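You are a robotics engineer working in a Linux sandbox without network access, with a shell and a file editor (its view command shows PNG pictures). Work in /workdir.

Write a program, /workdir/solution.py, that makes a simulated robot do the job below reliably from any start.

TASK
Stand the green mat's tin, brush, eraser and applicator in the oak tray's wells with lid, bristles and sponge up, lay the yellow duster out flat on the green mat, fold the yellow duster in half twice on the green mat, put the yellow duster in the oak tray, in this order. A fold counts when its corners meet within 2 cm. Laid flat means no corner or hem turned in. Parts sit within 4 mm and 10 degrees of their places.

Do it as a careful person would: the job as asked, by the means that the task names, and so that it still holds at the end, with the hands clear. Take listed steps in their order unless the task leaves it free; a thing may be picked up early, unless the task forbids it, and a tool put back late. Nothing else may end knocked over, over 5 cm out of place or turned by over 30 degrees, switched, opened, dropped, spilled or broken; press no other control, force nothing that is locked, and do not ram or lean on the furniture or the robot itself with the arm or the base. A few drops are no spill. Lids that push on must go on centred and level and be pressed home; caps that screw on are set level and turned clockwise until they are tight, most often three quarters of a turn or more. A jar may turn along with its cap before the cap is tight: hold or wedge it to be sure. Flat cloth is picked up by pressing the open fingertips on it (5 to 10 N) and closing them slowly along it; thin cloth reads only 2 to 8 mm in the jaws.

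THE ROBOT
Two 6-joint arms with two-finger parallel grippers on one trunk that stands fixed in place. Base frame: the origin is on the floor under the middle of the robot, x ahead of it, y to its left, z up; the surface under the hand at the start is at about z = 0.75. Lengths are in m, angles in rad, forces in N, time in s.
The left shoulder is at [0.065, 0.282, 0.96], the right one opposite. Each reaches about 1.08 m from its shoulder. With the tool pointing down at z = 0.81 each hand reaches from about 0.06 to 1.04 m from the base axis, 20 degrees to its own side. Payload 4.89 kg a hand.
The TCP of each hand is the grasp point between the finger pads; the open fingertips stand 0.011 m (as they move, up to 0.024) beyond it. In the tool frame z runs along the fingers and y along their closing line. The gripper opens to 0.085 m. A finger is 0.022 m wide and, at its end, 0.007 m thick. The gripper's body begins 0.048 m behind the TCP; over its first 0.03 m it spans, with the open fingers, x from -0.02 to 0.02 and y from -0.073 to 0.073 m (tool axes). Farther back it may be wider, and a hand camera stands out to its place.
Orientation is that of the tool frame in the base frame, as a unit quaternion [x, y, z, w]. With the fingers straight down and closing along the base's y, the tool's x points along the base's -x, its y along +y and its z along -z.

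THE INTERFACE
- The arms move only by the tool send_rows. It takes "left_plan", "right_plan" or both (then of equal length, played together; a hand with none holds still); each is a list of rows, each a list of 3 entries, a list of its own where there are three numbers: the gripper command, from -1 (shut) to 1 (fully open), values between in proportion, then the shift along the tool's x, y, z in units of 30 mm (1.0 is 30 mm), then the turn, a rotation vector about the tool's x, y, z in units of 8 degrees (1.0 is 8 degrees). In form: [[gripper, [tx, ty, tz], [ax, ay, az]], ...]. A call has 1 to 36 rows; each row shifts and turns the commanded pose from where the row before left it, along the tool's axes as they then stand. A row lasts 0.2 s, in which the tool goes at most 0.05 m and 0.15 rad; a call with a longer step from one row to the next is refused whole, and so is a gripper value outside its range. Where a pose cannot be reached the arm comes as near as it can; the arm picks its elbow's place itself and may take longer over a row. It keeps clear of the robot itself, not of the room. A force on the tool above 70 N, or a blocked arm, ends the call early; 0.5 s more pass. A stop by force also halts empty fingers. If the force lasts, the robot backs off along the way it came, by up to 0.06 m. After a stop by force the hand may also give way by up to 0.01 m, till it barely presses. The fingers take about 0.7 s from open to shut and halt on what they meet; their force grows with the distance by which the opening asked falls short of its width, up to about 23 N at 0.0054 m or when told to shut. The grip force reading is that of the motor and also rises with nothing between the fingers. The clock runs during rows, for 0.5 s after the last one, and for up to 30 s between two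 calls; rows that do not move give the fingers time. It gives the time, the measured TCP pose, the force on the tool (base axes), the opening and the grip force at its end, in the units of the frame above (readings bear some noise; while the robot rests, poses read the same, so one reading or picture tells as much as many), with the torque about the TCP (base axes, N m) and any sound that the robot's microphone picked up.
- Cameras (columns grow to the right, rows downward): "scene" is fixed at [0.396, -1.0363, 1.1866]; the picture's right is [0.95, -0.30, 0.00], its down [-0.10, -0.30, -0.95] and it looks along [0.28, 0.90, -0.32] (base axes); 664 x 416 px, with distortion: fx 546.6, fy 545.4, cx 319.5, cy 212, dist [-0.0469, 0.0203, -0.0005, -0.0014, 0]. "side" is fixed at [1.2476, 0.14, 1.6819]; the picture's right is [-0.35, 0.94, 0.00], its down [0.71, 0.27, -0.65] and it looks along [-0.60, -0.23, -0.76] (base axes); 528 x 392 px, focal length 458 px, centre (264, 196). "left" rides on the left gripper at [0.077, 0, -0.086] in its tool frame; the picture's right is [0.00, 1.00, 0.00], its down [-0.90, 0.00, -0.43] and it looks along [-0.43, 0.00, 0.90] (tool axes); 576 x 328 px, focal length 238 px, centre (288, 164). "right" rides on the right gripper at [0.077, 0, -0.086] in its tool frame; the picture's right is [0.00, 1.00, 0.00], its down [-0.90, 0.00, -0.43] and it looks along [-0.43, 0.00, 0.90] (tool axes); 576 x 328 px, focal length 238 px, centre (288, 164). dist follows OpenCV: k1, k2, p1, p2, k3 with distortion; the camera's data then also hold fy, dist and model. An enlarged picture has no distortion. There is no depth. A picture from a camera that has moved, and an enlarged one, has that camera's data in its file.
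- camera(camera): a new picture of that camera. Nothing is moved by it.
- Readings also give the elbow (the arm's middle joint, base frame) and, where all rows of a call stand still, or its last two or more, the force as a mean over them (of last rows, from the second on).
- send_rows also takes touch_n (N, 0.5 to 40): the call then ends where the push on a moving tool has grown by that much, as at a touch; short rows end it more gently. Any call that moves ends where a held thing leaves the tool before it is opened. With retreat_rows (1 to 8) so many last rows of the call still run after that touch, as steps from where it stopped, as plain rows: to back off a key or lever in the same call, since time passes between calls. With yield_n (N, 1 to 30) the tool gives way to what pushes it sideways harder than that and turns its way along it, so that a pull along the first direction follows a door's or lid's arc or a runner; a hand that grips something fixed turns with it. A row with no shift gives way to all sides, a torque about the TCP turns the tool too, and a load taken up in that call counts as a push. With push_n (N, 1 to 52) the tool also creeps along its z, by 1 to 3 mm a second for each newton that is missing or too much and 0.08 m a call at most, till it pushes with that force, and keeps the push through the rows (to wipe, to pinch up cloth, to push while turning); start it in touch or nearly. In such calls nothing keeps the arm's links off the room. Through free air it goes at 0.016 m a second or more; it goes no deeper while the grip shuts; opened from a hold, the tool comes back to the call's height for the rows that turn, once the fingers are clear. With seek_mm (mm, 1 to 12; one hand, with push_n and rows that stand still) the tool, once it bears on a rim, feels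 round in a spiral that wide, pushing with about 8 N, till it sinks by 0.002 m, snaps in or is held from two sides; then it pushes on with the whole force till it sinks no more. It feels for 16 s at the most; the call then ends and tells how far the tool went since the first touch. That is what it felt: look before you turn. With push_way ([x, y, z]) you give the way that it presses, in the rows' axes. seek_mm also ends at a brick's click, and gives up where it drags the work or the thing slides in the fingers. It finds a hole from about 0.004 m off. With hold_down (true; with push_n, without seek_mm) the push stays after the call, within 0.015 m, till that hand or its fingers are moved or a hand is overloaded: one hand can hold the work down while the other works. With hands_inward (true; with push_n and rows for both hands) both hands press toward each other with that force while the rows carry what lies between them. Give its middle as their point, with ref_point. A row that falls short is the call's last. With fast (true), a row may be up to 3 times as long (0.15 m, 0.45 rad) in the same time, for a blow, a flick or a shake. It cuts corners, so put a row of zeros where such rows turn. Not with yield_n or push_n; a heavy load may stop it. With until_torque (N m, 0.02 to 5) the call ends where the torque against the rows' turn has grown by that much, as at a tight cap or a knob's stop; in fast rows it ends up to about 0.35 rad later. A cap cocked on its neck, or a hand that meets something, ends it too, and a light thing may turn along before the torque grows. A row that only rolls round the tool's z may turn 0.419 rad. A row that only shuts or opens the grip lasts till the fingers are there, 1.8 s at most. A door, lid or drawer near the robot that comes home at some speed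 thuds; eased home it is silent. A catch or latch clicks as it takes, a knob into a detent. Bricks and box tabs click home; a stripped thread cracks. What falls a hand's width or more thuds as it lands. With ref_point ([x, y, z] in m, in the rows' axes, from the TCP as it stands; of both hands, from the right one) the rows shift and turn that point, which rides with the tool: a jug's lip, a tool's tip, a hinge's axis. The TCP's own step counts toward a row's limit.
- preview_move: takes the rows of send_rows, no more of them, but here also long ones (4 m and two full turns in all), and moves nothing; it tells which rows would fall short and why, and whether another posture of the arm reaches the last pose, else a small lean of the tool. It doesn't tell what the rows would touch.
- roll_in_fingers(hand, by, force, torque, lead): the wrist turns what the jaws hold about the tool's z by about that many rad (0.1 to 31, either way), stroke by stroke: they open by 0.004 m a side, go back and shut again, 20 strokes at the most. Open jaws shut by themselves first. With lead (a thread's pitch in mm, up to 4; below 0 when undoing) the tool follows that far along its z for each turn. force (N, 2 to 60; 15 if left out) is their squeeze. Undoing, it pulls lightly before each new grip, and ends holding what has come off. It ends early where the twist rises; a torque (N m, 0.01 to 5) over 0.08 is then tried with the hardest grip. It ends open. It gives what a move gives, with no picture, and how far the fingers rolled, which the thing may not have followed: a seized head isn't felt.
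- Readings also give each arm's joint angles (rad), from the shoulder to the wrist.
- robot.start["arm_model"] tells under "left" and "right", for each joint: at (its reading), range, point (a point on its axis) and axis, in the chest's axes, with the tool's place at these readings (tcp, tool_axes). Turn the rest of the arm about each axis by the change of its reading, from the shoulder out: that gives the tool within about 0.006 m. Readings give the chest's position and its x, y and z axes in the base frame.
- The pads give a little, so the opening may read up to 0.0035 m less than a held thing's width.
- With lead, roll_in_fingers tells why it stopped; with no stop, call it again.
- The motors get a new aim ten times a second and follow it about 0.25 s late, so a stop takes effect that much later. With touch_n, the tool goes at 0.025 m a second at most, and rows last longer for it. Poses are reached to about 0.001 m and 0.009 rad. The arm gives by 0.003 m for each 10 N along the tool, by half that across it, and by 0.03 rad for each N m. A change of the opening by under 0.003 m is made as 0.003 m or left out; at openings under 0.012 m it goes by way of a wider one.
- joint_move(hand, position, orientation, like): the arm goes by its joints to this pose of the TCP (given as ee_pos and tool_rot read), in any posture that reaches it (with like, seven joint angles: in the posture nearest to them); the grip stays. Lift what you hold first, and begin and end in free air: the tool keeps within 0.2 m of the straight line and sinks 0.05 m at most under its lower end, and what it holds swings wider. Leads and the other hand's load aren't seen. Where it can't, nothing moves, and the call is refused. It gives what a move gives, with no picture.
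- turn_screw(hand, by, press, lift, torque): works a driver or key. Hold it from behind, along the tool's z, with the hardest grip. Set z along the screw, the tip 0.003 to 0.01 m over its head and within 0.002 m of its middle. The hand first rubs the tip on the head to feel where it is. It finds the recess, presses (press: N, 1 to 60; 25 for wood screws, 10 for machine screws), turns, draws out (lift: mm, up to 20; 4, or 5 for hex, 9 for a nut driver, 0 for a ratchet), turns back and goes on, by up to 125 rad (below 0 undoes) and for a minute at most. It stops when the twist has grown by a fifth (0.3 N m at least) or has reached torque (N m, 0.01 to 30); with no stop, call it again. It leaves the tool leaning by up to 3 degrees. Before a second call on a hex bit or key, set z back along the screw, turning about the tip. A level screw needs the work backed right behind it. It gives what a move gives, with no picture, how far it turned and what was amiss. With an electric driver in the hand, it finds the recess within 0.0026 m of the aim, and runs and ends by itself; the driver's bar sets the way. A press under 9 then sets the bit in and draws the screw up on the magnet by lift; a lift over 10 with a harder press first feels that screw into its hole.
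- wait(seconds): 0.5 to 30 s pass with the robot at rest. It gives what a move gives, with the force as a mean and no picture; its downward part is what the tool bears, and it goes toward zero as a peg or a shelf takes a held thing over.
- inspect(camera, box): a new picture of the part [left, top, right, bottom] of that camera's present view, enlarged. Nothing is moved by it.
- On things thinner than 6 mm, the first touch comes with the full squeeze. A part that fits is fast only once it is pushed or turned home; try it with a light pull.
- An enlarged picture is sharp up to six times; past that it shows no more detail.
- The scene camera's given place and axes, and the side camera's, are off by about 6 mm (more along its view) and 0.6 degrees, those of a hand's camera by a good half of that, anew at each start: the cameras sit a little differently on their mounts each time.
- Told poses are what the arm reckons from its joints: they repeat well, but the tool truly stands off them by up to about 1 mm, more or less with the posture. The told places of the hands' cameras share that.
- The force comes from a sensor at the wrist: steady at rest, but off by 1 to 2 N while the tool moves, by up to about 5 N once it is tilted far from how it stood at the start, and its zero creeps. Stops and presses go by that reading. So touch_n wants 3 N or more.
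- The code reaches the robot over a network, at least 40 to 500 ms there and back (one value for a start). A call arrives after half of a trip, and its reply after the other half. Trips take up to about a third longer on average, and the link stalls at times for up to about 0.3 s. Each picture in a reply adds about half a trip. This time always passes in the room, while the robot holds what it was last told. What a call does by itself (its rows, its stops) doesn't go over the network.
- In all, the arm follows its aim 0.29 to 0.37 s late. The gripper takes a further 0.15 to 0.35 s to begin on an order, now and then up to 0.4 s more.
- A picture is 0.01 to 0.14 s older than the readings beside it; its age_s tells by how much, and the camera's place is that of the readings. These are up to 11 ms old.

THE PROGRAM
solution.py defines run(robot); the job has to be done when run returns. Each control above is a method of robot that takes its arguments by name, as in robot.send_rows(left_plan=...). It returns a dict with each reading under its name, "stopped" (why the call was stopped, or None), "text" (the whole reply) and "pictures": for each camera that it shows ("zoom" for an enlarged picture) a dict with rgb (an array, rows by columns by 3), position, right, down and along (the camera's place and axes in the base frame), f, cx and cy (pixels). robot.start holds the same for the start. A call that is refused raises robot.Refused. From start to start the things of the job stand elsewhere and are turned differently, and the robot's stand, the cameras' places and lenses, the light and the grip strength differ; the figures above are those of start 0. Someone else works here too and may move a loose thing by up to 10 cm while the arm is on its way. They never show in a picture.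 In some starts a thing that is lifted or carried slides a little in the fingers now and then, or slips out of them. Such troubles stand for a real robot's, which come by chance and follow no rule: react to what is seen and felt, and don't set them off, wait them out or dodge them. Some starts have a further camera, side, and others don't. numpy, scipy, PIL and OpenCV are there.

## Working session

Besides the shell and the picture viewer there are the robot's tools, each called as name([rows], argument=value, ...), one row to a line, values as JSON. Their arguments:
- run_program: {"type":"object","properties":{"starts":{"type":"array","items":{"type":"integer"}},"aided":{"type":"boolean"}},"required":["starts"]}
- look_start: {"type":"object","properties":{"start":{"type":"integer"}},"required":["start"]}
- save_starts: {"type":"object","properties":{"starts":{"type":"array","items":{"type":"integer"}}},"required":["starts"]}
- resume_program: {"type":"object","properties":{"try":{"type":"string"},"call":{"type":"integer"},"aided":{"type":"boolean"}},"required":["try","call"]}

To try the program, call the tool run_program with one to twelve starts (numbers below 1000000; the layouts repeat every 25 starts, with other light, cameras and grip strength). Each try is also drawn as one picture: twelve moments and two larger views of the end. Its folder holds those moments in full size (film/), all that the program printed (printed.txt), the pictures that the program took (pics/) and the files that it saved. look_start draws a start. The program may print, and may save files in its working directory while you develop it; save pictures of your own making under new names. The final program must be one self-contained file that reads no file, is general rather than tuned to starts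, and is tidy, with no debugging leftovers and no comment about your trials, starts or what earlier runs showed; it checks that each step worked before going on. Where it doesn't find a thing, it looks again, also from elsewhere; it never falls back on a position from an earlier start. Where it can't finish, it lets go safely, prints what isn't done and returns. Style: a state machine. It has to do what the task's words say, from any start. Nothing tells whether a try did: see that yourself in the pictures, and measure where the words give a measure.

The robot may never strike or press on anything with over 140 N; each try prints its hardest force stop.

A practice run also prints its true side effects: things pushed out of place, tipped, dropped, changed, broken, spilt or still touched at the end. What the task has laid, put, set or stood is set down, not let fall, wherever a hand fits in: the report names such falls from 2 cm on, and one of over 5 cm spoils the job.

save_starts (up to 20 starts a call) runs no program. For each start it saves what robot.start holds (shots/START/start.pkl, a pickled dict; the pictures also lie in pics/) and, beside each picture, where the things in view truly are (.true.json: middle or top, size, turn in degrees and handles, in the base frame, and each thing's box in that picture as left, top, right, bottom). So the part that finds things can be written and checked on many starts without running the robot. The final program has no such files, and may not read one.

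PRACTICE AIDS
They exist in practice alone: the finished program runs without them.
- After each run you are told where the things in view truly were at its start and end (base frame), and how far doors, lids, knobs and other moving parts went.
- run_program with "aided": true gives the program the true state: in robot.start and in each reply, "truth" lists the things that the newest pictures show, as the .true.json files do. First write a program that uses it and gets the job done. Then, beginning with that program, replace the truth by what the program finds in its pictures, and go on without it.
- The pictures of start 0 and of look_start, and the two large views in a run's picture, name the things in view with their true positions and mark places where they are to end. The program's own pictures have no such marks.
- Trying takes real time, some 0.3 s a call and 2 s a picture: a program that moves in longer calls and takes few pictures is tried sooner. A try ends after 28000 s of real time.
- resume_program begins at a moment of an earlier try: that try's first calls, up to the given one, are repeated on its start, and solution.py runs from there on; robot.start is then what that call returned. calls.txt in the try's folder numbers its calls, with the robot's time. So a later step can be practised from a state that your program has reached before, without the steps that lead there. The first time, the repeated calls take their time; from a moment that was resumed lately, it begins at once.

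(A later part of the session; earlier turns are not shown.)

```bash
cd /workdir/dev; cat p8_duster.py
```

```text
from p7_cloth import *  # build: drop


# ---------------------------------------------------------------- laying out and folding the duster

# How far along the lay, how high and how far leant the fingertips go, from the laid cloth's middle.
DIAGONAL_LAY = ((0.12, 1.14, 0.0), (0.24, 1.02, 0.0), (0.24, 0.961, 0.0), (0.03, 0.797, 0.0), (0.0, 0.769, 0.0))
HEM_LAY = ((0.188, 1.05, 0.2), (0.188, 1.036, 0.2), (0.135, 1.007, 0.3), (-0.078, 0.800, 0.6), (-0.1215, 0.7746, 0.7))
FOLD_LAY = ((-0.128, 0.926, -0.1), (-0.128, 0.901, -0.1), (-0.080, 0.8765, -0.2), (0.033, 0.789, -0.5), (0.064, 0.7746, -0.7))
# The first fold's held end as it is lifted: how far forward, to the left, up and leant.
FLAG_LIFT = ((0.01, -0.03, 0.08, 0.5), (0.02, -0.07, 0.14, 0.35), (0.02, -0.08, 0.16, 0.25))
# The strip's held end: how far ahead of the end that rests, how high, and how far the right hand leans.
END_LAY = ((-0.06, 0.31, 0.4), (-0.15, 0.30, 0.4), (-0.15, 0.225, 0.4), (0.06, 0.22, 0.4),
           (0.125, 0.122, 0.4), (0.096, 0.108, 0.5), (0.056, 0.082, 0.6))
END_RETURN = ((0.022, 0.045, 0.7), (0.004, 0.018, 0.7))
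FLAG_TURN = -0.5            # of the cloth that hangs from that end, from the strip's length
SKEW = 0.3                  # of the right hand's clamp from the strip's length
TRAIL = 0.07                # from the fingers that draw the folded duster to the point about which it swings
STRAIGHT = -0.195           # how far past the compartment's middle that point has come out of its bend
# How far past the compartment's middle and how high the fingertips draw it.
TRAY_LAY = ((-0.23, 0.779), (-0.135, 0.807), (-0.06, 0.807), (0.0, 0.802), (0.05, 0.785), (0.06, 0.776))


def lay_keys(frame, lay):
    return [(*frame.out((s, 0.0)), z, frame.angle, lean) for s, z, lean in lay]


def nearer_hand(xy):
    return min(HANDS, key=lambda hand: apart(xy, SHOULDER[hand][:2]))


class Duster(Hands):
    """Spreads the duster, folds it twice and takes it to the tray."""

    def __init__(self, rig, eyes, kit):
        super().__init__(rig, eyes, kit)
        self.place = None           # where it was last seen or laid
        self.loose = None           # where its four corners lie, if it is folded
        self.outline = None
        self.floor = None           # a chart of the mat
        self.room = None            # and how far each of its cells is from what stands there

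    # ---- looking

    def search(self):
        """Looks over the table for the duster, from one place after the other."""
        for spot in self.kit.mat.out([(-0.1, 0.45), (-0.1, -0.05), (-0.05, 0.2), (-0.1, -0.4), (-0.1, 0.7)]):
            pictures = self.eyes.overview({nearer_hand(spot): spot - (0.08, 0.0)})
            blob = spot_duster(pictures, self.kit.tray, spot, 0.5, MAT_Z, 0.004)
            if blob:
                return blob.centre
        raise Setback("the duster was not found")

    def see(self, half, angle=0.0):
        """Looks straight down on the duster, expected within `half` of its last place; gives its outline."""
        blob = None
        for _ in range(4):
            if self.place is None:
                self.place = self.search()
            hand, z = nearer_hand(self.place), max(MAT_Z, min(FLOOR_Z, self.kit.level(self.place))) + 0.002
            yaws = [angle + SIDE[hand] * quarter * math.pi / 2 for quarter in (0, 1, -1)]
            picture = self.eyes.peer(hand, at(self.place, z), 0.03 + 2.3 * half, half, yaws)
            blob = spot_duster([picture], self.kit.tray, self.place, half + 0.08, z)
            self.place = blob.centre if blob else None
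            if blob and blob.whole:
                break
            half = min(0.22, half + 0.04)
        if not blob:
            raise Setback("the duster was not found")
        self.outline = Outline(blob)
        return self.outline

    def square(self, side, angle, slack):
        """The frame, size and corners of the outline if it is a square with about this side, else None."""
        frame, size, corners = self.outline.box(angle)
        note("box", frame.centre, math.degrees(frame.angle), size * 1000, "corners", (np.abs(corners) - size / 2) * 1000, "fill", self.outline.area / size.prod()); truth(self.rig, "box")  # dbg
        if (np.abs(size - side).max() < slack and (size / 2 - np.abs(corners)).max() < 0.004 + slack
                and abs(self.outline.area / size.prod() - 1) < 0.04):
            return frame, size, frame.out(corners)
        return None

    def opened(self):
        """Whether the outline is that of a single layer, but for its hems."""
        return self.outline.area > 0.68 * HEM ** 2

    def see_stack(self, angle):
        """Looks at the folded duster, whose second fold lies toward `angle`, and closely at its loose corners."""
        self.see(0.11, angle)
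        shape = self.square(HEM / 2, angle, 0.016)
        if not shape:
            raise Setback("the duster does not lie as a folded square")
        frame, size, _ = shape
        spot = at(frame.out(0.022 - size / 2), self.outline.blob.chart.z)
        hand = nearer_hand(spot[:2])
        stack = Stack(self.outline, frame, size, self.eyes.peer(hand, spot, 0.2, 0.05))
        truth(self.rig, "loose")  # dbg
        return stack

    def on_mat(self, points):
        return MAT.beyond(self.kit.mat.into(points)).max() < 0

    # ---- choosing places

    def chart_mat(self):
        """Notes how much room there is on the mat; the tray is given twice the berth of other things."""
        mat = self.kit.mat
        pictures = self.eyes.overview({"left": mat.out((-0.2, 0.12)), "right": mat.out((-0.2, -0.23))})
        self.kit.mat = mat = spot_mat(pictures) or mat
        self.floor = chart = Chart(pictures, mat.out((0.0, -0.1)), 0.32, MAT_Z, 0.004)
        free = cv2.morphologyEx(np.uint8(chart.green | chart.yellow | ~chart.seen), cv2.MORPH_CLOSE, chart.disc(0.008))
        taken = (free == 0) & (MAT.beyond(mat.into(chart.xy)) < -0.012)
        self.room = np.minimum(ndimage.distance_transform_edt(~taken) * chart.cell, TRAY.beyond(self.kit.tray.into(chart.xy)) / 2)

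    def leftmost(self, size, x, angle, margin):
        """The frame farthest to the left on the mat, at this x and angle, that has room for a rectangle, or None."""
        mat, rim = self.kit.mat, Shape(size, MAT_Z, blunt=0.0).edge[::3, :2]
        inside = np.vstack([rim * share for share in (1.0, 0.75, 0.5, 0.25)])
        for y in np.arange(0.1, -0.25, -0.005):
            frame = Frame(mat.out((x, y)), mat.angle + angle)
            points = frame.out(inside)
            local = mat.into(points)
            if local[:, 1].min() > 0.02 - MAT.size[1] / 2 and self.floor.value(self.room, points[local[:, 0] > -0.27]).min() > margin:
                return frame
        return None

    def best_place(self, frames, cost=lambda frame: 0.0):
        frames = [frame for frame in frames if frame]
        if not frames:
            raise Setback("there is no room for the duster on the mat")
        return min(frames, key=cost)

    def flat_place(self, next_pinch, overhang):
        """Where both hands can lay the duster flat, and then pinch it `next_pinch` beyond its middle."""
        mat, pair = self.kit.mat, Pair(HEM / 2 - INSET, {hand: -math.pi / 2 for hand in HANDS})

        def cost(frame):
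            strain = max(pair.poses(*key)[1] for key in lay_keys(frame, HEM_LAY)[1::3])
            lean = max(pinch_pose(hand, frame.out((next_pinch, SIDE[hand] * pair.half)), frame.angle + math.pi / 2, MAT_Z, 0.04)[1]
                       for hand in HANDS)
            x, y = frame.out((HEM_LAY[-1][0], pair.half))
            cramped = max(0.0, 0.55 + 0.6 * max(0.0, -0.31 - y) - x)
            return (3 * strain ** 6 + lean + 20 * cramped + 0.3 * abs(frame.angle - mat.angle)
                    + 1.5 * abs(mat.into(frame.centre)[0] + 0.045))

        return self.best_place([self.leftmost((HEM, HEM), x + HEM / 2 * along(angle).sum() + 0.02 - MAT.size[0] / 2, angle, 0.025)
                                for angle in np.radians(np.arange(0, 41, 5)) for x in np.arange(-overhang, 0.06, 0.015)], cost)

    # ---- spreading

    def free_to_pinch(self, xy):
        local = self.kit.tray.into(xy)
        return TRAY.beyond(local) > 0.035 or np.abs(local - COMPARTMENT).max() < 0.055

    def pick_up(self, by_tip):
        """Pinches the duster by its sharpest tip, or else well inside its outline; gives the hand.

        A folded duster is pinched near its loose corners, from which it opens best.
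        """
        outline = self.see(0.17)
        tips = [tip for tip in outline.corners(0.012, 2.0).values() if self.free_to_pinch(tip.point)
                and self.kit.mat.into(tip.point)[0] > -MAT.size[0] / 2 - 0.02
                and apart(tip.point, SHOULDER[nearer_hand(tip.point)][:2]) < 0.95]
        loose, self.loose = self.loose, None
        if by_tip and tips and loose is None:
            tip = min(tips, key=lambda corner: corner.angle)
            tries, yaw = [(tip.point + tip.inward * inside, gap) for _, inside, gap in PINCHES[:2]], heading(tip.inward)
        else:
            chart, depth = outline.blob.chart, ndimage.distance_transform_edt(outline.blob.mask)
            inner = chart.xy[::5, ::5][depth[::5, ::5] > min(30, 0.7 * depth.max())]
            handy = SHOULDER[nearer_hand(outline.centre)][:2] if loose is None else loose
            place = min(inner, key=lambda xy: apart(xy, handy) + (not self.free_to_pinch(xy)))
            tries, yaw = [(place, 0.044), (place, 0.056)], heading(outward(nearer_hand(place), place))
        place = tries[0][0]
        hand = "left" if apart(place, SHOULDER["left"][:2]) < 0.88 else nearer_hand(place)
        note("pick", hand, place, yaw); truth(self.rig, "heap")  # dbg
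        self.pinch({hand: tries}, {hand: yaw + math.pi * (abs(wrap(yaw - heading(outward(hand, place)))) > 2.6)})
        return hand

    def lay_diagonal(self, holder):
        """Gets two opposite corners into the hands and lays the duster down as a triangle."""
        mat = self.kit.mat
        angle, twists = mat.angle + 0.38, {hand: -SIDE[hand] * math.pi / 2 for hand in HANDS}
        frame = Frame(mat.out((-0.185, 0.035)) - 0.19 * across(along(angle)), angle)
        keys = lay_keys(frame, DIAGONAL_LAY)
        spot = mat.out((np.clip(0.76 - mat.centre[0], -0.11, 0.1), max(0.04, -0.21 - mat.centre[1])))
        self.place = mat.out((-0.07, -0.08))
        for _ in range(8):
            length = self.take_lowest(holder, spot)
            note("length", length)  # dbg
            self.shift([OTHER[holder]], 0.04 * UP)
            self.move({hand: [pose] for hand, pose in Pair(max(0.1, length / 2 - 0.02), twists).poses(*keys[0])[0].items()})
            self.holding(*HANDS)
            if length > 0.335:
                break
            self.hand_over(holder)
            holder = OTHER[holder]
            self.eyes.travel({holder: self.rig.aim[holder]})
        else:
            raise Setback("no two opposite corners of the duster could be taken")
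        pair = Pair(length / 2 - 0.02, twists)
        self.stretch(pair, min(0.19, length / 2 + 0.007), keys[0], 0.005)
        truth(self.rig, "stretched")  # dbg
        self.sweep(pair, keys, 0.015)
        self.place = frame.out((0.08, 0.0))
        self.rig.fingers(HANDS, [0.025])
        self.move({h: [shifted(h, self.rig.aim[h], at(SIDE[h] * 0.03 * frame.axes[1], rise)) for rise in (0.01, 0.06)]
                   for h in HANDS}, 0.015)

    def twists(self, grips, angle, frame):
        """Each hand's yaw from the held hem's heading: one that its wrist allows throughout, camera on the high side."""
        def demerit(hand, twist):
            pose, _ = pinch_pose(hand, grips[hand], angle + twist, MAT_Z, 0.04)
            pair = Pair(HEM / 2 - INSET, {h: twist for h in HANDS})
            rolls = [posture(hand, *pose)[1]] + [posture(hand, *pair.poses(*key)[0][hand])[1] for key in lay_keys(frame, HEM_LAY)]
            return 10 * (max(np.abs(np.unwrap(rolls))) > MAX_ROLL - 0.25) - pose[1][2, 0] + 0.02 * max(np.abs(rolls))
        return {hand: min((-math.pi / 2, math.pi / 2), key=lambda twist: demerit(hand, twist)) for hand in HANDS}

    def lift_and_lay(self, twists, drift, slack, frame, lay):
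        """Lifts the cloth that both hands have pinched, takes up the slack between them and lays it down in a frame."""
        left, right = (self.tips(hand)[:2] for hand in HANDS)
        pair, middle, keys = Pair(apart(left, right) / 2 + 0.001, twists), (left + right) / 2, lay_keys(frame, lay)
        angle, top = frame.angle + wrap(heading(-across(left - right)) - frame.angle), keys[0][2] + 0.015
        self.sweep(pair, [(*middle, MAT_Z + 0.04, angle, 0.0), (*(middle + drift), MAT_Z + 0.6 * (top - MAT_Z), angle, 0.0),
                          (*(middle + drift), top, angle, 0.0), (*keys[0][:2], top, *keys[0][3:]), keys[0]], 0.025)
        if slack > 0.004:
            self.stretch(pair, pair.half + slack / 2, keys[0], 0.0015)
        self.rig.robot.wait(seconds=1)
        truth(self.rig, "hang")  # dbg
        self.sweep(pair, keys, 0.015)
        self.place = frame.centre

    def best_hem(self):
        """The best hem that both hands can pinch, or None; the far one was not held last, and so is the cleanest.

        Blunt corners count only where the sharp ones give no hem.
        """
        for arm in (0.03, 0.065):
            options = []
            for hem in self.outline.hems(arm):
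                grips = [hem.spot(hand, *PINCHES[0][:2]) for hand in HANDS]
                lean = max(pinch_pose(hand, xy, hem.angle + math.pi / 2, MAT_Z, 0.04)[1] for hand, xy in zip(HANDS, grips))
                note("hem", arm, hem.flaw, hem.length, lean, *grips, hem.inward)  # dbg
                if lean < 0.6 and all(self.free_to_pinch(xy) and self.kit.mat.into(xy)[0] > -0.24 for xy in grips):
                    options.append((hem.flaw + 0.02 * lean + (0.05 if self.opened() else 0.012) * hem.inward[0], hem))
            if options:
                return min(options, key=lambda option: option[0])[1]
        return None

    def lay_by_hem(self, hem):
        """Lays the duster out by a hem: flat on the mat by a clean far one, else so that the far one is in reach next."""
        allowed = 0.035 if self.outline.area > 0.88 * HEM ** 2 else 0.025
        clean = self.opened() and hem.flaw < allowed and hem.inward @ along(hem.angle) < 0
        frame = self.flat_place(0.0, 0.0) if clean else self.flat_place(HEM / 2 - 0.02, 0.1)
        note("lay", clean, self.kit.mat.into(frame.centre), math.degrees(frame.angle), hem.length)  # dbg
        tries = {hand: [(hem.spot(hand, aside, inside), gap) for aside, inside, gap in PINCHES[not self.opened() and corner.angle > 1.2:]]
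                 for hand, corner in hem.corners.items()}
        angle = frame.angle + wrap(hem.angle - frame.angle)
        twists = self.twists({hand: tries[hand][0][0] for hand in HANDS}, angle, frame)
        self.pinch(tries, {hand: angle + twists[hand] for hand in HANDS})
        self.lift_and_lay(twists, hem.inward * 0.09, min(0.03, HEM - hem.length), frame, HEM_LAY)
        self.slide_out({hand: frame.axes[0] for hand in HANDS})
        return frame.angle

    def smooth(self, corner, inward, base=0.0):
        """Lays a curled corner, `base` above the mat, down with a slanting stroke outward, if a hand reaches it."""
        way = [at(corner + inside * inward, base + height) for inside, height in ((0.04, 0.028), (0.02, 0.009), (0.01, 0.004))]
        for hand in (nearer_hand(corner), OTHER[nearer_hand(corner)]):
            ahead = heading(outward(hand, corner))
            yaw = ahead + wrap(heading(inward) - ahead, math.pi)
            if pinch_pose(hand, corner, yaw, TRAVEL_Z, 0.0)[1] < 0.8:
                return self.stroke(hand, yaw, way)

    # ---- folding

    def fold_across(self, corners):
        """Lifts the flat duster by the middles of its side hems, so that it hangs in two halves, and lays it down.

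        The fold is slanted against the cloth's shear. The strip then runs away from the robot, and the
        left hand keeps hold of its near end; gives its heading.
        """
        right, left = corners[:2].mean(0), corners[2:].mean(0)
        right += unit(corners[1] - corners[0]) * np.clip(0.003 + shear(corners) / 2, 0.001, 0.005)
        inset = 0.012 * unit(left - right)
        x = max(-0.04, 0.73 - self.kit.mat.centre[0])
        strip = self.best_place(self.leftmost((HEM, HEM / 2), x, angle, 0.04) for angle in (-0.2, 0.0, -0.4))
        note("shear", shear(corners) * 1000); note("strip", self.kit.mat.into(strip.centre), strip.angle)  # dbg
        self.pinch({"right": [(right + inset, 0.04)], "left": [(left - inset, 0.04)]}, dict.fromkeys(HANDS, heading(-inset)))
        self.lift_and_lay(dict.fromkeys(HANDS, -math.pi / 2), 0.0, 0.0, Frame(strip.centre, strip.angle + math.pi / 2), FOLD_LAY)
        self.slide_out({"right": -strip.axes[1]})
        truth(self.rig, "strip")  # dbg
        return strip.angle

    def take_double_corner(self, angle):
        """Lifts the first fold's held end until the two corners beside it hang free, clamps these and swings them out."""
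        rig, held = self.rig, Frame(self.tips("left")[:2], angle)
        lift = [leant("left", at(held.out((x, y)), MAT_Z + z), angle, -lean * held.axes[1])[0] for x, y, z, lean in FLAG_LIFT]
        clamp = at(held.out(np.add(FLAG_LIFT[-1][:2], (-0.024, 0.005))), MAT_Z + FLAG_LIFT[-1][2] - 0.11)
        before, rot = self.reach_under(clamp, angle + FLAG_TURN, 0.08, 0.5)
        aside = at(-0.12 * held.axes[1], 0.12)
        rig.play(rig.route({"right": [(rig.aim["right"][0] + aside, rig.aim["right"][1]), (before + aside, rot),
                                      (before + 0.06 * UP, rot), (before, rot)]}), {"right": [OPEN]})
        self.move({"left": lift + lift[-1:] * 3}, 0.015)
        note("flag", self.tips("left"), clamp); self.eyes.look("right"); truth(rig, "flag")  # dbg
        self.move({"right": [self.reach_under(clamp, angle + FLAG_TURN, 0.0, 0.5)] * 2}, 0.02)
        rig.fingers(["right"], [0.0])
        note("clamp", self.tips("right"), rig.gap("right")); self.eyes.look("right"); truth(rig, "clamp")  # dbg
        self.holding(*HANDS)
        clear = self.tips("left") + at(-0.08 * held.axes[1], -0.08)
        self.move({"right": [leant("right", clear, angle + math.pi / 4, 0.9 * along(angle + 0.2))[0]]}, 0.015)

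    def carry_end(self, end, width, keys):
        """Moves the strip's held end through keys, which count from the frame of the end that rests."""
        ways = {hand: [] for hand in HANDS}
        for forward, height, lean in keys:
            left = at(end.out((forward + 0.012, min(0.132 - width / 2, width / 2 - 0.012))), MAT_Z + height)
            right = at(end.out((forward + 0.026, 0.009 - width / 2)), MAT_Z + height)
            ways["left"].append(leant("left", left, end.angle, -0.7 * end.axes[1])[0])
            ways["right"].append(leant("right", right, end.angle + math.pi / 2 - SKEW, lean * along(end.angle - SKEW))[0])
        self.move(ways, 0.015)
        self.holding(*HANDS)

    def resting_end(self, end):
        """The frame and the width of the strip's end that lies on the mat, near the frame `end`."""
        z = MAT_Z + 0.003
        blob = spot_duster([self.eyes.look("left", at(end.centre, z), 0.11)], self.kit.tray, end.centre, 0.16, z)
        if not blob:
            raise Setback("the strip's end is not seen on the mat")
        outline = Outline(blob)
        pairs = [outline.double_corner(end.out((0.0, side * HEM / 4)), end.angle + side * 0.75 * math.pi) for side in (-1, 1)]
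        right, left = np.mean(pairs, 1)
        note("resting", right, left, end.into(right) * 1000, end.into(left) * 1000, apart(right, left), "stagger", apart(*pairs[0]))  # dbg
        if apart((right + left) / 2, end.centre) > 0.05 or abs(apart(right, left) - HEM / 2) > 0.025 or apart(*pairs[0]) > 0.017:
            raise Setback("the strip's end did not come to lie straight")
        return Frame((right + left) / 2, heading(-across(left - right))), apart(right, left)

    def fold_along(self):
        """Lifts the strip, combs its free end over the table's edge, lays half of it down and brings the held end back."""
        spot = self.best_place([self.leftmost((HEM / 2 + 0.04, HEM / 2), -0.1, 0.0, 0.045)])
        end = Frame(spot.out((-HEM / 4, 0.0)), spot.angle)
        self.carry_end(end, HEM / 2, END_LAY[:2])
        self.rig.robot.wait(seconds=1)
        truth(self.rig, "hang")  # dbg
        self.carry_end(end, HEM / 2, END_LAY[2:])
        self.place = spot.centre
        truth(self.rig, "hover")  # dbg
        end, width = self.resting_end(end)
        self.carry_end(end, width, END_RETURN)
        note("down", self.tips("left"), self.tips("right")); truth(self.rig, "down")  # dbg
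        self.slide_out({"left": -end.axes[1], "right": along(end.angle - SKEW)})
        self.place = end.out((HEM / 4, 0.0))
        return end.angle

    def smooth_top(self, stack):
        """Lays down the corner of the stack's top layer."""
        self.smooth(stack.corner + stack.short @ stack.frame.axes, unit(stack.frame.axes.sum(0)), 0.003)

    def draw_taut(self, stack):
        """Draws the second fold's slack out of the top layer, so that its corner comes over the others."""
        frame = stack.frame
        place = frame.out(stack.short + (0.028, 0.022) - stack.size / 2)
        self.stroke("right", frame.angle - math.pi / 2, [at(place + 0.01 * frame.axes[0], 0.035), at(place, 0.005)],
                    -min(0.02, stack.short[0] - 0.001) * frame.axes[0])

    # ---- putting away

    def sled_way(self, stack, size, aside):
        """The places and headings by which the stack's fold, held `aside` from its middle, is drawn into the tray."""
        lane = Frame(self.kit.tray.out(COMPARTMENT), self.kit.tray.angle + math.pi / 2)
        start = stack.out((size[0] / 2 - BITE - TRAIL, 0.0))
        ahead = lane.into(start)[1] / -(stack.axes[0] @ lane.axes[1])
        bend, straight = start + ahead * stack.axes[0], lane.out((STRAIGHT, 0.0))
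        ease = bend - min(ahead, 1.3 * apart(bend, straight)) * stack.axes[0]
        trail = [(start, stack.axes[0])]
        trail += [((1 - t) ** 2 * ease + 2 * t * (1 - t) * bend + t * t * straight, unit((1 - t) * (bend - ease) + t * (straight - bend)))
                  for t in np.linspace(0, 1, 9)]
        trail += [(lane.out((s - TRAIL, 0.0)), lane.axes[0]) for s, _ in TRAY_LAY[2:]]
        tips = [xy + TRAIL * way + aside * across(way) for xy, way in trail]
        return [(at(tip, np.interp(lane.into(tip)[0], *zip(*TRAY_LAY))), heading(way)) for tip, (_, way) in zip(tips, trail)]

    def towing(self, stack, hand, twist, aside):
        """A hand's poses, and their strains, as it draws the stack into the tray."""
        return zip(*[squarely(hand, tip, angle + twist) for tip, angle in self.sled_way(stack.frame, stack.size, aside)])

    def take_stack(self, stack):
        """Pinches the stack by its second fold with the hand that can best draw it into the tray; gives that and its twist."""
        def demerit(hand, twist):
            poses, strains = self.towing(stack, hand, twist, 0.0)
            rolls = np.unwrap([posture(hand, *pose)[1] for pose in poses])
            camera = min((p + rot @ CAMERA_AT)[2] for p, rot in poses[-4:])
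            return (10 * (np.abs(rolls).max() > MAX_ROLL) + max(strains) + 10 * max(0.0, 0.865 - camera)
                    + pinch_pose(hand, fold, frame.angle + twist, MAT_Z, 0.04)[1] / 2)

        frame, fold = stack.frame, stack.frame.out((stack.size[0] / 2, 0.0))
        hand, twist = min(((hand, twist) for hand in HANDS for twist in (-math.pi / 2, math.pi / 2)), key=lambda way: demerit(*way))
        self.pinch_fold(hand, fold, -frame.axes[0], frame.angle + twist, SPARE + 0.8 * min(0.01, stack.short[0]))
        note("sled", hand, twist, demerit(hand, twist), frame.into(self.tips(hand)[:2])); truth(self.rig, "pinched")  # dbg
        return hand, twist

    def put_away(self, stack):
        """Draws the stack by its second fold into the tray, low enough that it never hangs."""
        hand, twist = self.take_stack(stack)
        poses, _ = self.towing(stack, hand, twist, stack.frame.into(self.tips(hand)[:2])[1])
        self.place = None
        self.move({hand: poses}, 0.012)
        truth(self.rig, "in")  # dbg
        self.holding(hand)
        self.rig.fingers([hand], [0.02])
        self.shift([hand], *[at(0.005 * self.kit.tray.axes[1], rise) for rise in (0.03, 0.08)])
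        self.place = self.kit.tray.out(COMPARTMENT)

    def clear_of_walls(self):
        """Whether the outline lies on the floor of the tray's compartment."""
        return (np.abs(self.kit.tray.into(self.outline.line) - COMPARTMENT) - COMPARTMENT_SIZE / 2).max() < -0.002

    def slide_to_middle(self, stack):
        """Slides the whole stack to the middle of the compartment and turns it square, with the fingertips on it."""
        middle, frame = self.kit.tray.out(COMPARTMENT), stack.frame
        hand, twist = nearer_hand(middle), wrap(self.kit.tray.angle - frame.angle, math.pi / 2)
        yaw = heading(outward(hand, middle)) - twist / 2
        self.touch_down({hand: pinch_pose(hand, frame.centre, yaw, FLOOR_Z + 0.008, 0.04)[0]}, {hand: 0.04})
        self.press(hand, 4, capped(middle - frame.centre, 0.04), twist)
        self.lift([hand], 0.04)
        self.place = middle

    def let_go(self):
        """Sets down whatever the hands hold of the duster, and opens them."""
        rig = self.rig
        holders = sorted(filter(self.holds, HANDS), key=lambda hand: -self.tips(hand)[2])
        if holders and self.tips(holders[0])[2] > MAT_Z + 0.11:
            if len(holders) > 1:
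                self.hand_over(holders[1])
            self.set_down(holders[0])
            self.place = self.kit.mat.out((-0.07, -0.08))
        elif holders:
            rig.play(rig.route({h: [(rig.aim[h][0] - max(0.0, self.tips(h)[2] - MAT_Z - 0.02) * UP, rig.aim[h][1])] for h in holders},
                               0.01), touch_n=5)
        rig.fingers(HANDS, [0.04])
        self.lift(HANDS, 0.06)
```

```bash
cd /workdir/dev; cat p9_job.py; cat dbg.py
```

```text
from p8_duster import *  # build: drop


# ---------------------------------------------------------------- the job

STEPS = ("the kit in its wells", "the duster laid flat", "the duster folded twice", "the duster in the tray")
SHIFTS = np.array([(0.0, 0.0), (0.06, -0.1), (0.06, 0.1)])      # of the places to look from, try by try
SHEAR = (-0.015, 0.0055)    # of a flat duster whose layers stay together as it is folded


class Job:
    """The job as a state machine: each state does one step, checks it, and gives the state that comes next."""

    def __init__(self, robot):
        self.rig = Rig(robot)
        self.eyes = Eyes(self.rig)
        self.kit = self.duster = None
        self.troubles = (Setback, robot.Refused, ValueError, IndexError)    # the last two from pictures that show too little
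        self.visits = {}
        self.shape = None           # the duster's frame, size and corners, when it lies flat
        self.stack = None           # the duster, when it lies folded
        self.touches = 0            # that it has had since it was laid down
        self.heading = 0.0          # of the duster's edges, as last laid
        self.lays = 0               # since it last hung by a corner
        self.tries = dict.fromkeys(ITEMS, 0)
        self.done = [False] * len(STEPS)
        # For each state: how often it may be tried, and the state that follows a setback in it.
        self.rules = {
            self.survey: (6, self.survey),
            self.stow: (30, self.stow),
            self.check_kit: (8, self.check_kit),
            self.prepare: (4, self.prepare),
            self.spread: (24, self.spread),
            self.lay_out: (96, self.lay_out),
            self.smooth: (40, self.lay_out),
            self.fold: (12, self.spread),
            self.check_fold: (72, self.spread),
            self.put_away: (12, self.check_fold),
            self.check_tray: (36, self.spread),
        }

    def run(self):
        state = self.survey
        state = getattr(self, "first", state)  # dbg
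        while state:
            limit, fallback = self.rules[state]
            self.visits[state] = self.visits.get(state, 0) + 1
            if self.visits[state] > limit:
                break
            note("STATE", state.__name__)  # dbg
            if self.rig.robot.time > CAP: break  # dbg
            try:
                state = state()
            except self.troubles as why:
                print(f"{state.__name__}: {why}")
                note("SETBACK", why); self.duster and truth(self.rig, "setback")  # dbg
                self.free_hands()
                state = fallback
        with contextlib.suppress(*self.troubles):
            self.eyes.rest()
        for step, done in zip(STEPS, self.done):
            if not done:
                print("Not done:", step)

    def free_hands(self):
        with contextlib.suppress(*self.troubles):
            if self.kit and self.kit.grip:
                self.kit.put_down()
            elif self.duster:
                self.duster.let_go()

    def survey(self):
        """Finds the mat and the tray, each time from other places."""
        shift = SHIFTS[(self.visits[self.survey] - 1) % 3]
        mat = spot_mat(self.eyes.overview({hand: shift + (0.57, 0.22 * SIDE[hand] - 0.05) for hand in HANDS}))
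        tray = mat and spot_tray(self.eyes.overview({"left": mat.out(shift + (-0.15, 0.2))}))
        if not tray:
            raise Setback("the mat and the tray were not both found")
        note("mat", mat.centre, mat.angle, "tray", tray.centre, tray.angle)  # dbg
        self.kit = Kit(self.rig, self.eyes, mat, tray)
        return self.stow

    def stow(self):
        """Stands the next item in its well."""
        name = next(name for name in ITEMS if name not in self.kit.stowed)
        self.tries[name] += 1
        if self.tries[name] > 9:
            return None
        self.kit.survey(SHIFTS[max(0, self.tries[name] - 2) % 3])
        self.kit.stow(name)
        self.kit.stowed.add(name)
        return self.stow if len(self.kit.stowed) < len(ITEMS) else self.check_kit

    def check_kit(self):
        """Checks that all items still stand in their wells."""
        kit, hand = self.kit, nearer_hand(self.kit.wells_middle()[:2])
        kit.refit_tray(hand)
        kit.stowed = {name for name in ITEMS if kit.seated(hand, name) or kit.seated(hand, name, 0.9)}
        self.done[0] = len(kit.stowed) == len(ITEMS)
        if not self.done[0]:
            return self.stow
        if not self.duster:
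            return self.prepare
        return None if all(self.done) else self.spread

    def prepare(self):
        """Gets both cameras and the chart of the mat ready for the duster."""
        for hand in HANDS:
            self.kit.calibrate(hand)
        duster = Duster(self.rig, self.eyes, self.kit)
        duster.chart_mat()
        self.duster = duster
        import pickle; pickle.dump((self.eyes.error, self.eyes.balance, {h: self.rig.robot.start["pictures"][h] for h in HANDS}, (self.kit.mat.centre, self.kit.mat.angle), (self.kit.tray.centre, self.kit.tray.angle), self.duster.floor.rgb, self.duster.room), open("state.pkl", "wb"))  # dbg
        return self.spread

    def spread(self):
        """Opens the duster out in the air and lays it down as a triangle."""
        self.done[1:], self.lays, self.heading = [False] * 3, 0, self.kit.mat.angle
        self.duster.lay_diagonal(self.duster.pick_up(by_tip=self.visits[self.spread] % 3 > 0))
        return self.lay_out

    def lay_out(self):
        """Lays the duster out by a hem, unless it lies flat on the mat already."""
        duster = self.duster
        duster.see(0.2, self.heading)
        self.shape = duster.square(HEM, self.kit.mat.angle + 0.3, 0.016)
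        return self.smooth if self.lays and self.fit_to_fold() else self.lay_again()

    def fit_to_fold(self):
        """Whether the duster lies open on the mat, with little shear; each lay turns it over, and so its shear round."""
        if not self.shape or not self.duster.on_mat(self.shape[2]):
            return False
        return SHEAR[0] < shear(self.shape[2]) < SHEAR[1] or self.lays > 5

    def lay_again(self):
        hem = self.duster.best_hem()
        if hem is None or self.lays >= np.interp(self.duster.outline.area / HEM ** 2, (0.6, 0.8, 0.95), (2, 4, 8)):
            return self.spread
        self.lays, self.touches = self.lays + 1, 0
        self.heading = self.duster.lay_by_hem(hem)
        return self.lay_out

    def smooth(self):
        """Presses down the corners that were held or look short, and checks that no corner or hem is turned in."""
        duster, (frame, size, corners) = self.duster, self.shape
        for rank, corner in enumerate(sorted(corners, key=lambda corner: corner @ along(self.heading))):
            if rank < 2 or (size / 2 - np.abs(frame.into(corner))).max() > 0.008:
                duster.smooth(corner, unit(frame.centre - corner))
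        self.touches += 1
        duster.see(0.18, frame.angle)
        self.shape = duster.square(HEM, frame.angle, 0.012)
        if not self.fit_to_fold():
            return self.lay_again()
        corners = self.shape[2]
        if min(map(apart, corners, np.roll(corners, 1, 0))) < HEM - 0.011:
            return self.smooth if self.touches < 2 else self.lay_again()
        print(f"The duster lies flat, {self.shape[1][0]:.3f} by {self.shape[1][1]:.3f} m.")
        self.done[1] = True
        return self.fold

    def fold(self):
        duster, self.touches = self.duster, 0
        duster.take_double_corner(duster.fold_across(self.shape[2]))
        self.heading = duster.fold_along()
        return self.check_fold

    def corners_meet(self):
        """Whether the stack's corners meet, with a margin for what pictures miss that shrinks as folds run out."""
        return self.stack.spread <= np.interp(self.visits[self.fold], (3, 9), (0.016, 0.02))

    def check_fold(self):
        """Lays the top corner down and draws it into place; checks that all corners meet, and lie on the mat."""
        duster, self.done[2] = self.duster, False
        self.stack = stack = duster.see_stack(self.heading)
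        if abs(stack.frame.angle - self.heading) > 0.4:
            raise Setback("the folded duster has been turned")
        self.touches += 1
        if self.touches == 1:
            duster.smooth_top(stack)
            return self.check_fold
        if stack.short[0] > 0.008 and self.touches < 5:
            duster.draw_taut(stack)
            return self.check_fold
        if not self.corners_meet() or not duster.on_mat(duster.outline.line):
            duster.loose = stack.corner
            raise Setback("the folds' corners do not meet on the mat")
        print(f"The duster lies folded on the mat, its corners within {stack.spread:.3f} m.")
        self.done[2] = True
        return self.put_away

    def put_away(self):
        self.kit.refit_tray("left")
        self.duster.put_away(self.stack)
        self.touches = 0
        return self.check_tray

    def check_tray(self):
        """Checks that the duster lies in the compartment, still folded."""
        duster = self.duster
        self.stack = duster.see_stack(self.kit.tray.angle + math.pi / 2)
        if not duster.clear_of_walls() and self.touches < 2:
            self.touches += 1
            duster.slide_to_middle(self.stack)
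            return self.check_tray
        if not self.corners_meet() or apart(self.stack.frame.centre, self.kit.tray.out(COMPARTMENT)) > 0.03:
            duster.loose = self.stack.corner
            raise Setback("the duster did not arrive folded in the tray")
        if LOOP(self): duster.loose = self.stack.corner; return self.spread  # dbg
        print(f"The duster lies in the tray, its corners within {self.stack.spread:.3f} m.")
        self.done[3] = True
        return self.check_kit


def run(robot):
    robot = Spy(robot)  # dbg
    Job(robot).run()
import json, time, numpy as np, cv2, os
class Spy:
    """logs calls"""
    def __init__(s,robot):
        s._r=robot; s.start=robot.start; s.Refused=robot.Refused; s.n=0; s.f=open('log.txt','w'); s.truth={}; s.t0=time.time(); s._note(robot.start); s.time=robot.start.get('time',0)
    def _note(s,r):
        for t in r.get('truth',[]) or []:
            if 'centre' in t: s.truth[t['name']]=t
        s.time=r.get('time',getattr(s,'time',0))
    def __getattr__(s,name):
        fn=getattr(s._r,name)
        def call(**kw):
            s.n+=1; t=time.time()
            r=fn(**kw); s._note(r)
            short={k:(len(v) if k.endswith('_plan') else v) for k,v in kw.items()}
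            keys=[k for k in r if k not in('text','truth','pictures') and not any(x in k for x in('elbow','chest','allow','torque','tool_rot','angles'))]
            s.f.write(f'{s.n} {name} {short} real={time.time()-t:.1f} '+' '.join(f'{k}={r[k]}' for k in keys)+'\n'); s.f.flush()
            return r
        return call
    def thing(s,name):
        return next(t for n,t in s.truth.items() if name in n)
def cl(rig,tag,cam='side'):
    r=rig.robot.camera(camera=cam); t=rig.robot.thing('duster')
    print('%s [call %d t=%.0f]'%(tag,rig.robot.n,rig.robot.time), t['own_corners'],t['lies_open'],t['top_z'],'gaps',rig.gap('left'),rig.gap('right'))
    return np.array(t['own_corners'])
SPY=[None]
_init=Spy.__init__
def _reg(s,robot): _init(s,robot); SPY[0]=s
Spy.__init__=_reg
def _fmt(v):
    if isinstance(v,(float,np.floating)): return '%.4g'%v if abs(v)<100 else '%.1f'%v
    if isinstance(v,(np.ndarray,list,tuple)): return '['+' '.join(_fmt(x) for x in v)+']'
    return str(v)
def note(*a):
    s=SPY[0]; line=(f'{s.n} t={s.time:.0f} ' if s else '')+' '.join(_fmt(v) for v in a)
    if s: open('notes.txt','a').write(line+'\n')
    else: print(line)
def truth(rig,tag):
    if NOTRUTH[0]: return
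    sp=rig.robot
    if not any('duster' in n for n in sp.truth): return
    r=sp.camera(camera='scene'); t=sp.thing('duster'); C=np.array(t['own_corners'])
    d=lambda i,j:np.linalg.norm(C[i]-C[j])*1000
    note('   TRUTH',tag,np.round(C*1000).astype(int).tolist(),'open',t['lies_open'],'top',t['top_z'],'d01 12 23 30 02 13',[int(round(d(*k))) for k in((0,1),(1,2),(2,3),(3,0),(0,2),(1,3))])
    return C
NOTRUTH=[0]
CAP=960
def LOOP(job):
    note('WHOLE JOB DONE'); return False
_n=[0]
def TILT(d):
    _n[0]+=1
    return (0.05,0.015)[(int(d.eyes.error['left'][0]*1e6)+_n[0])%2]
```

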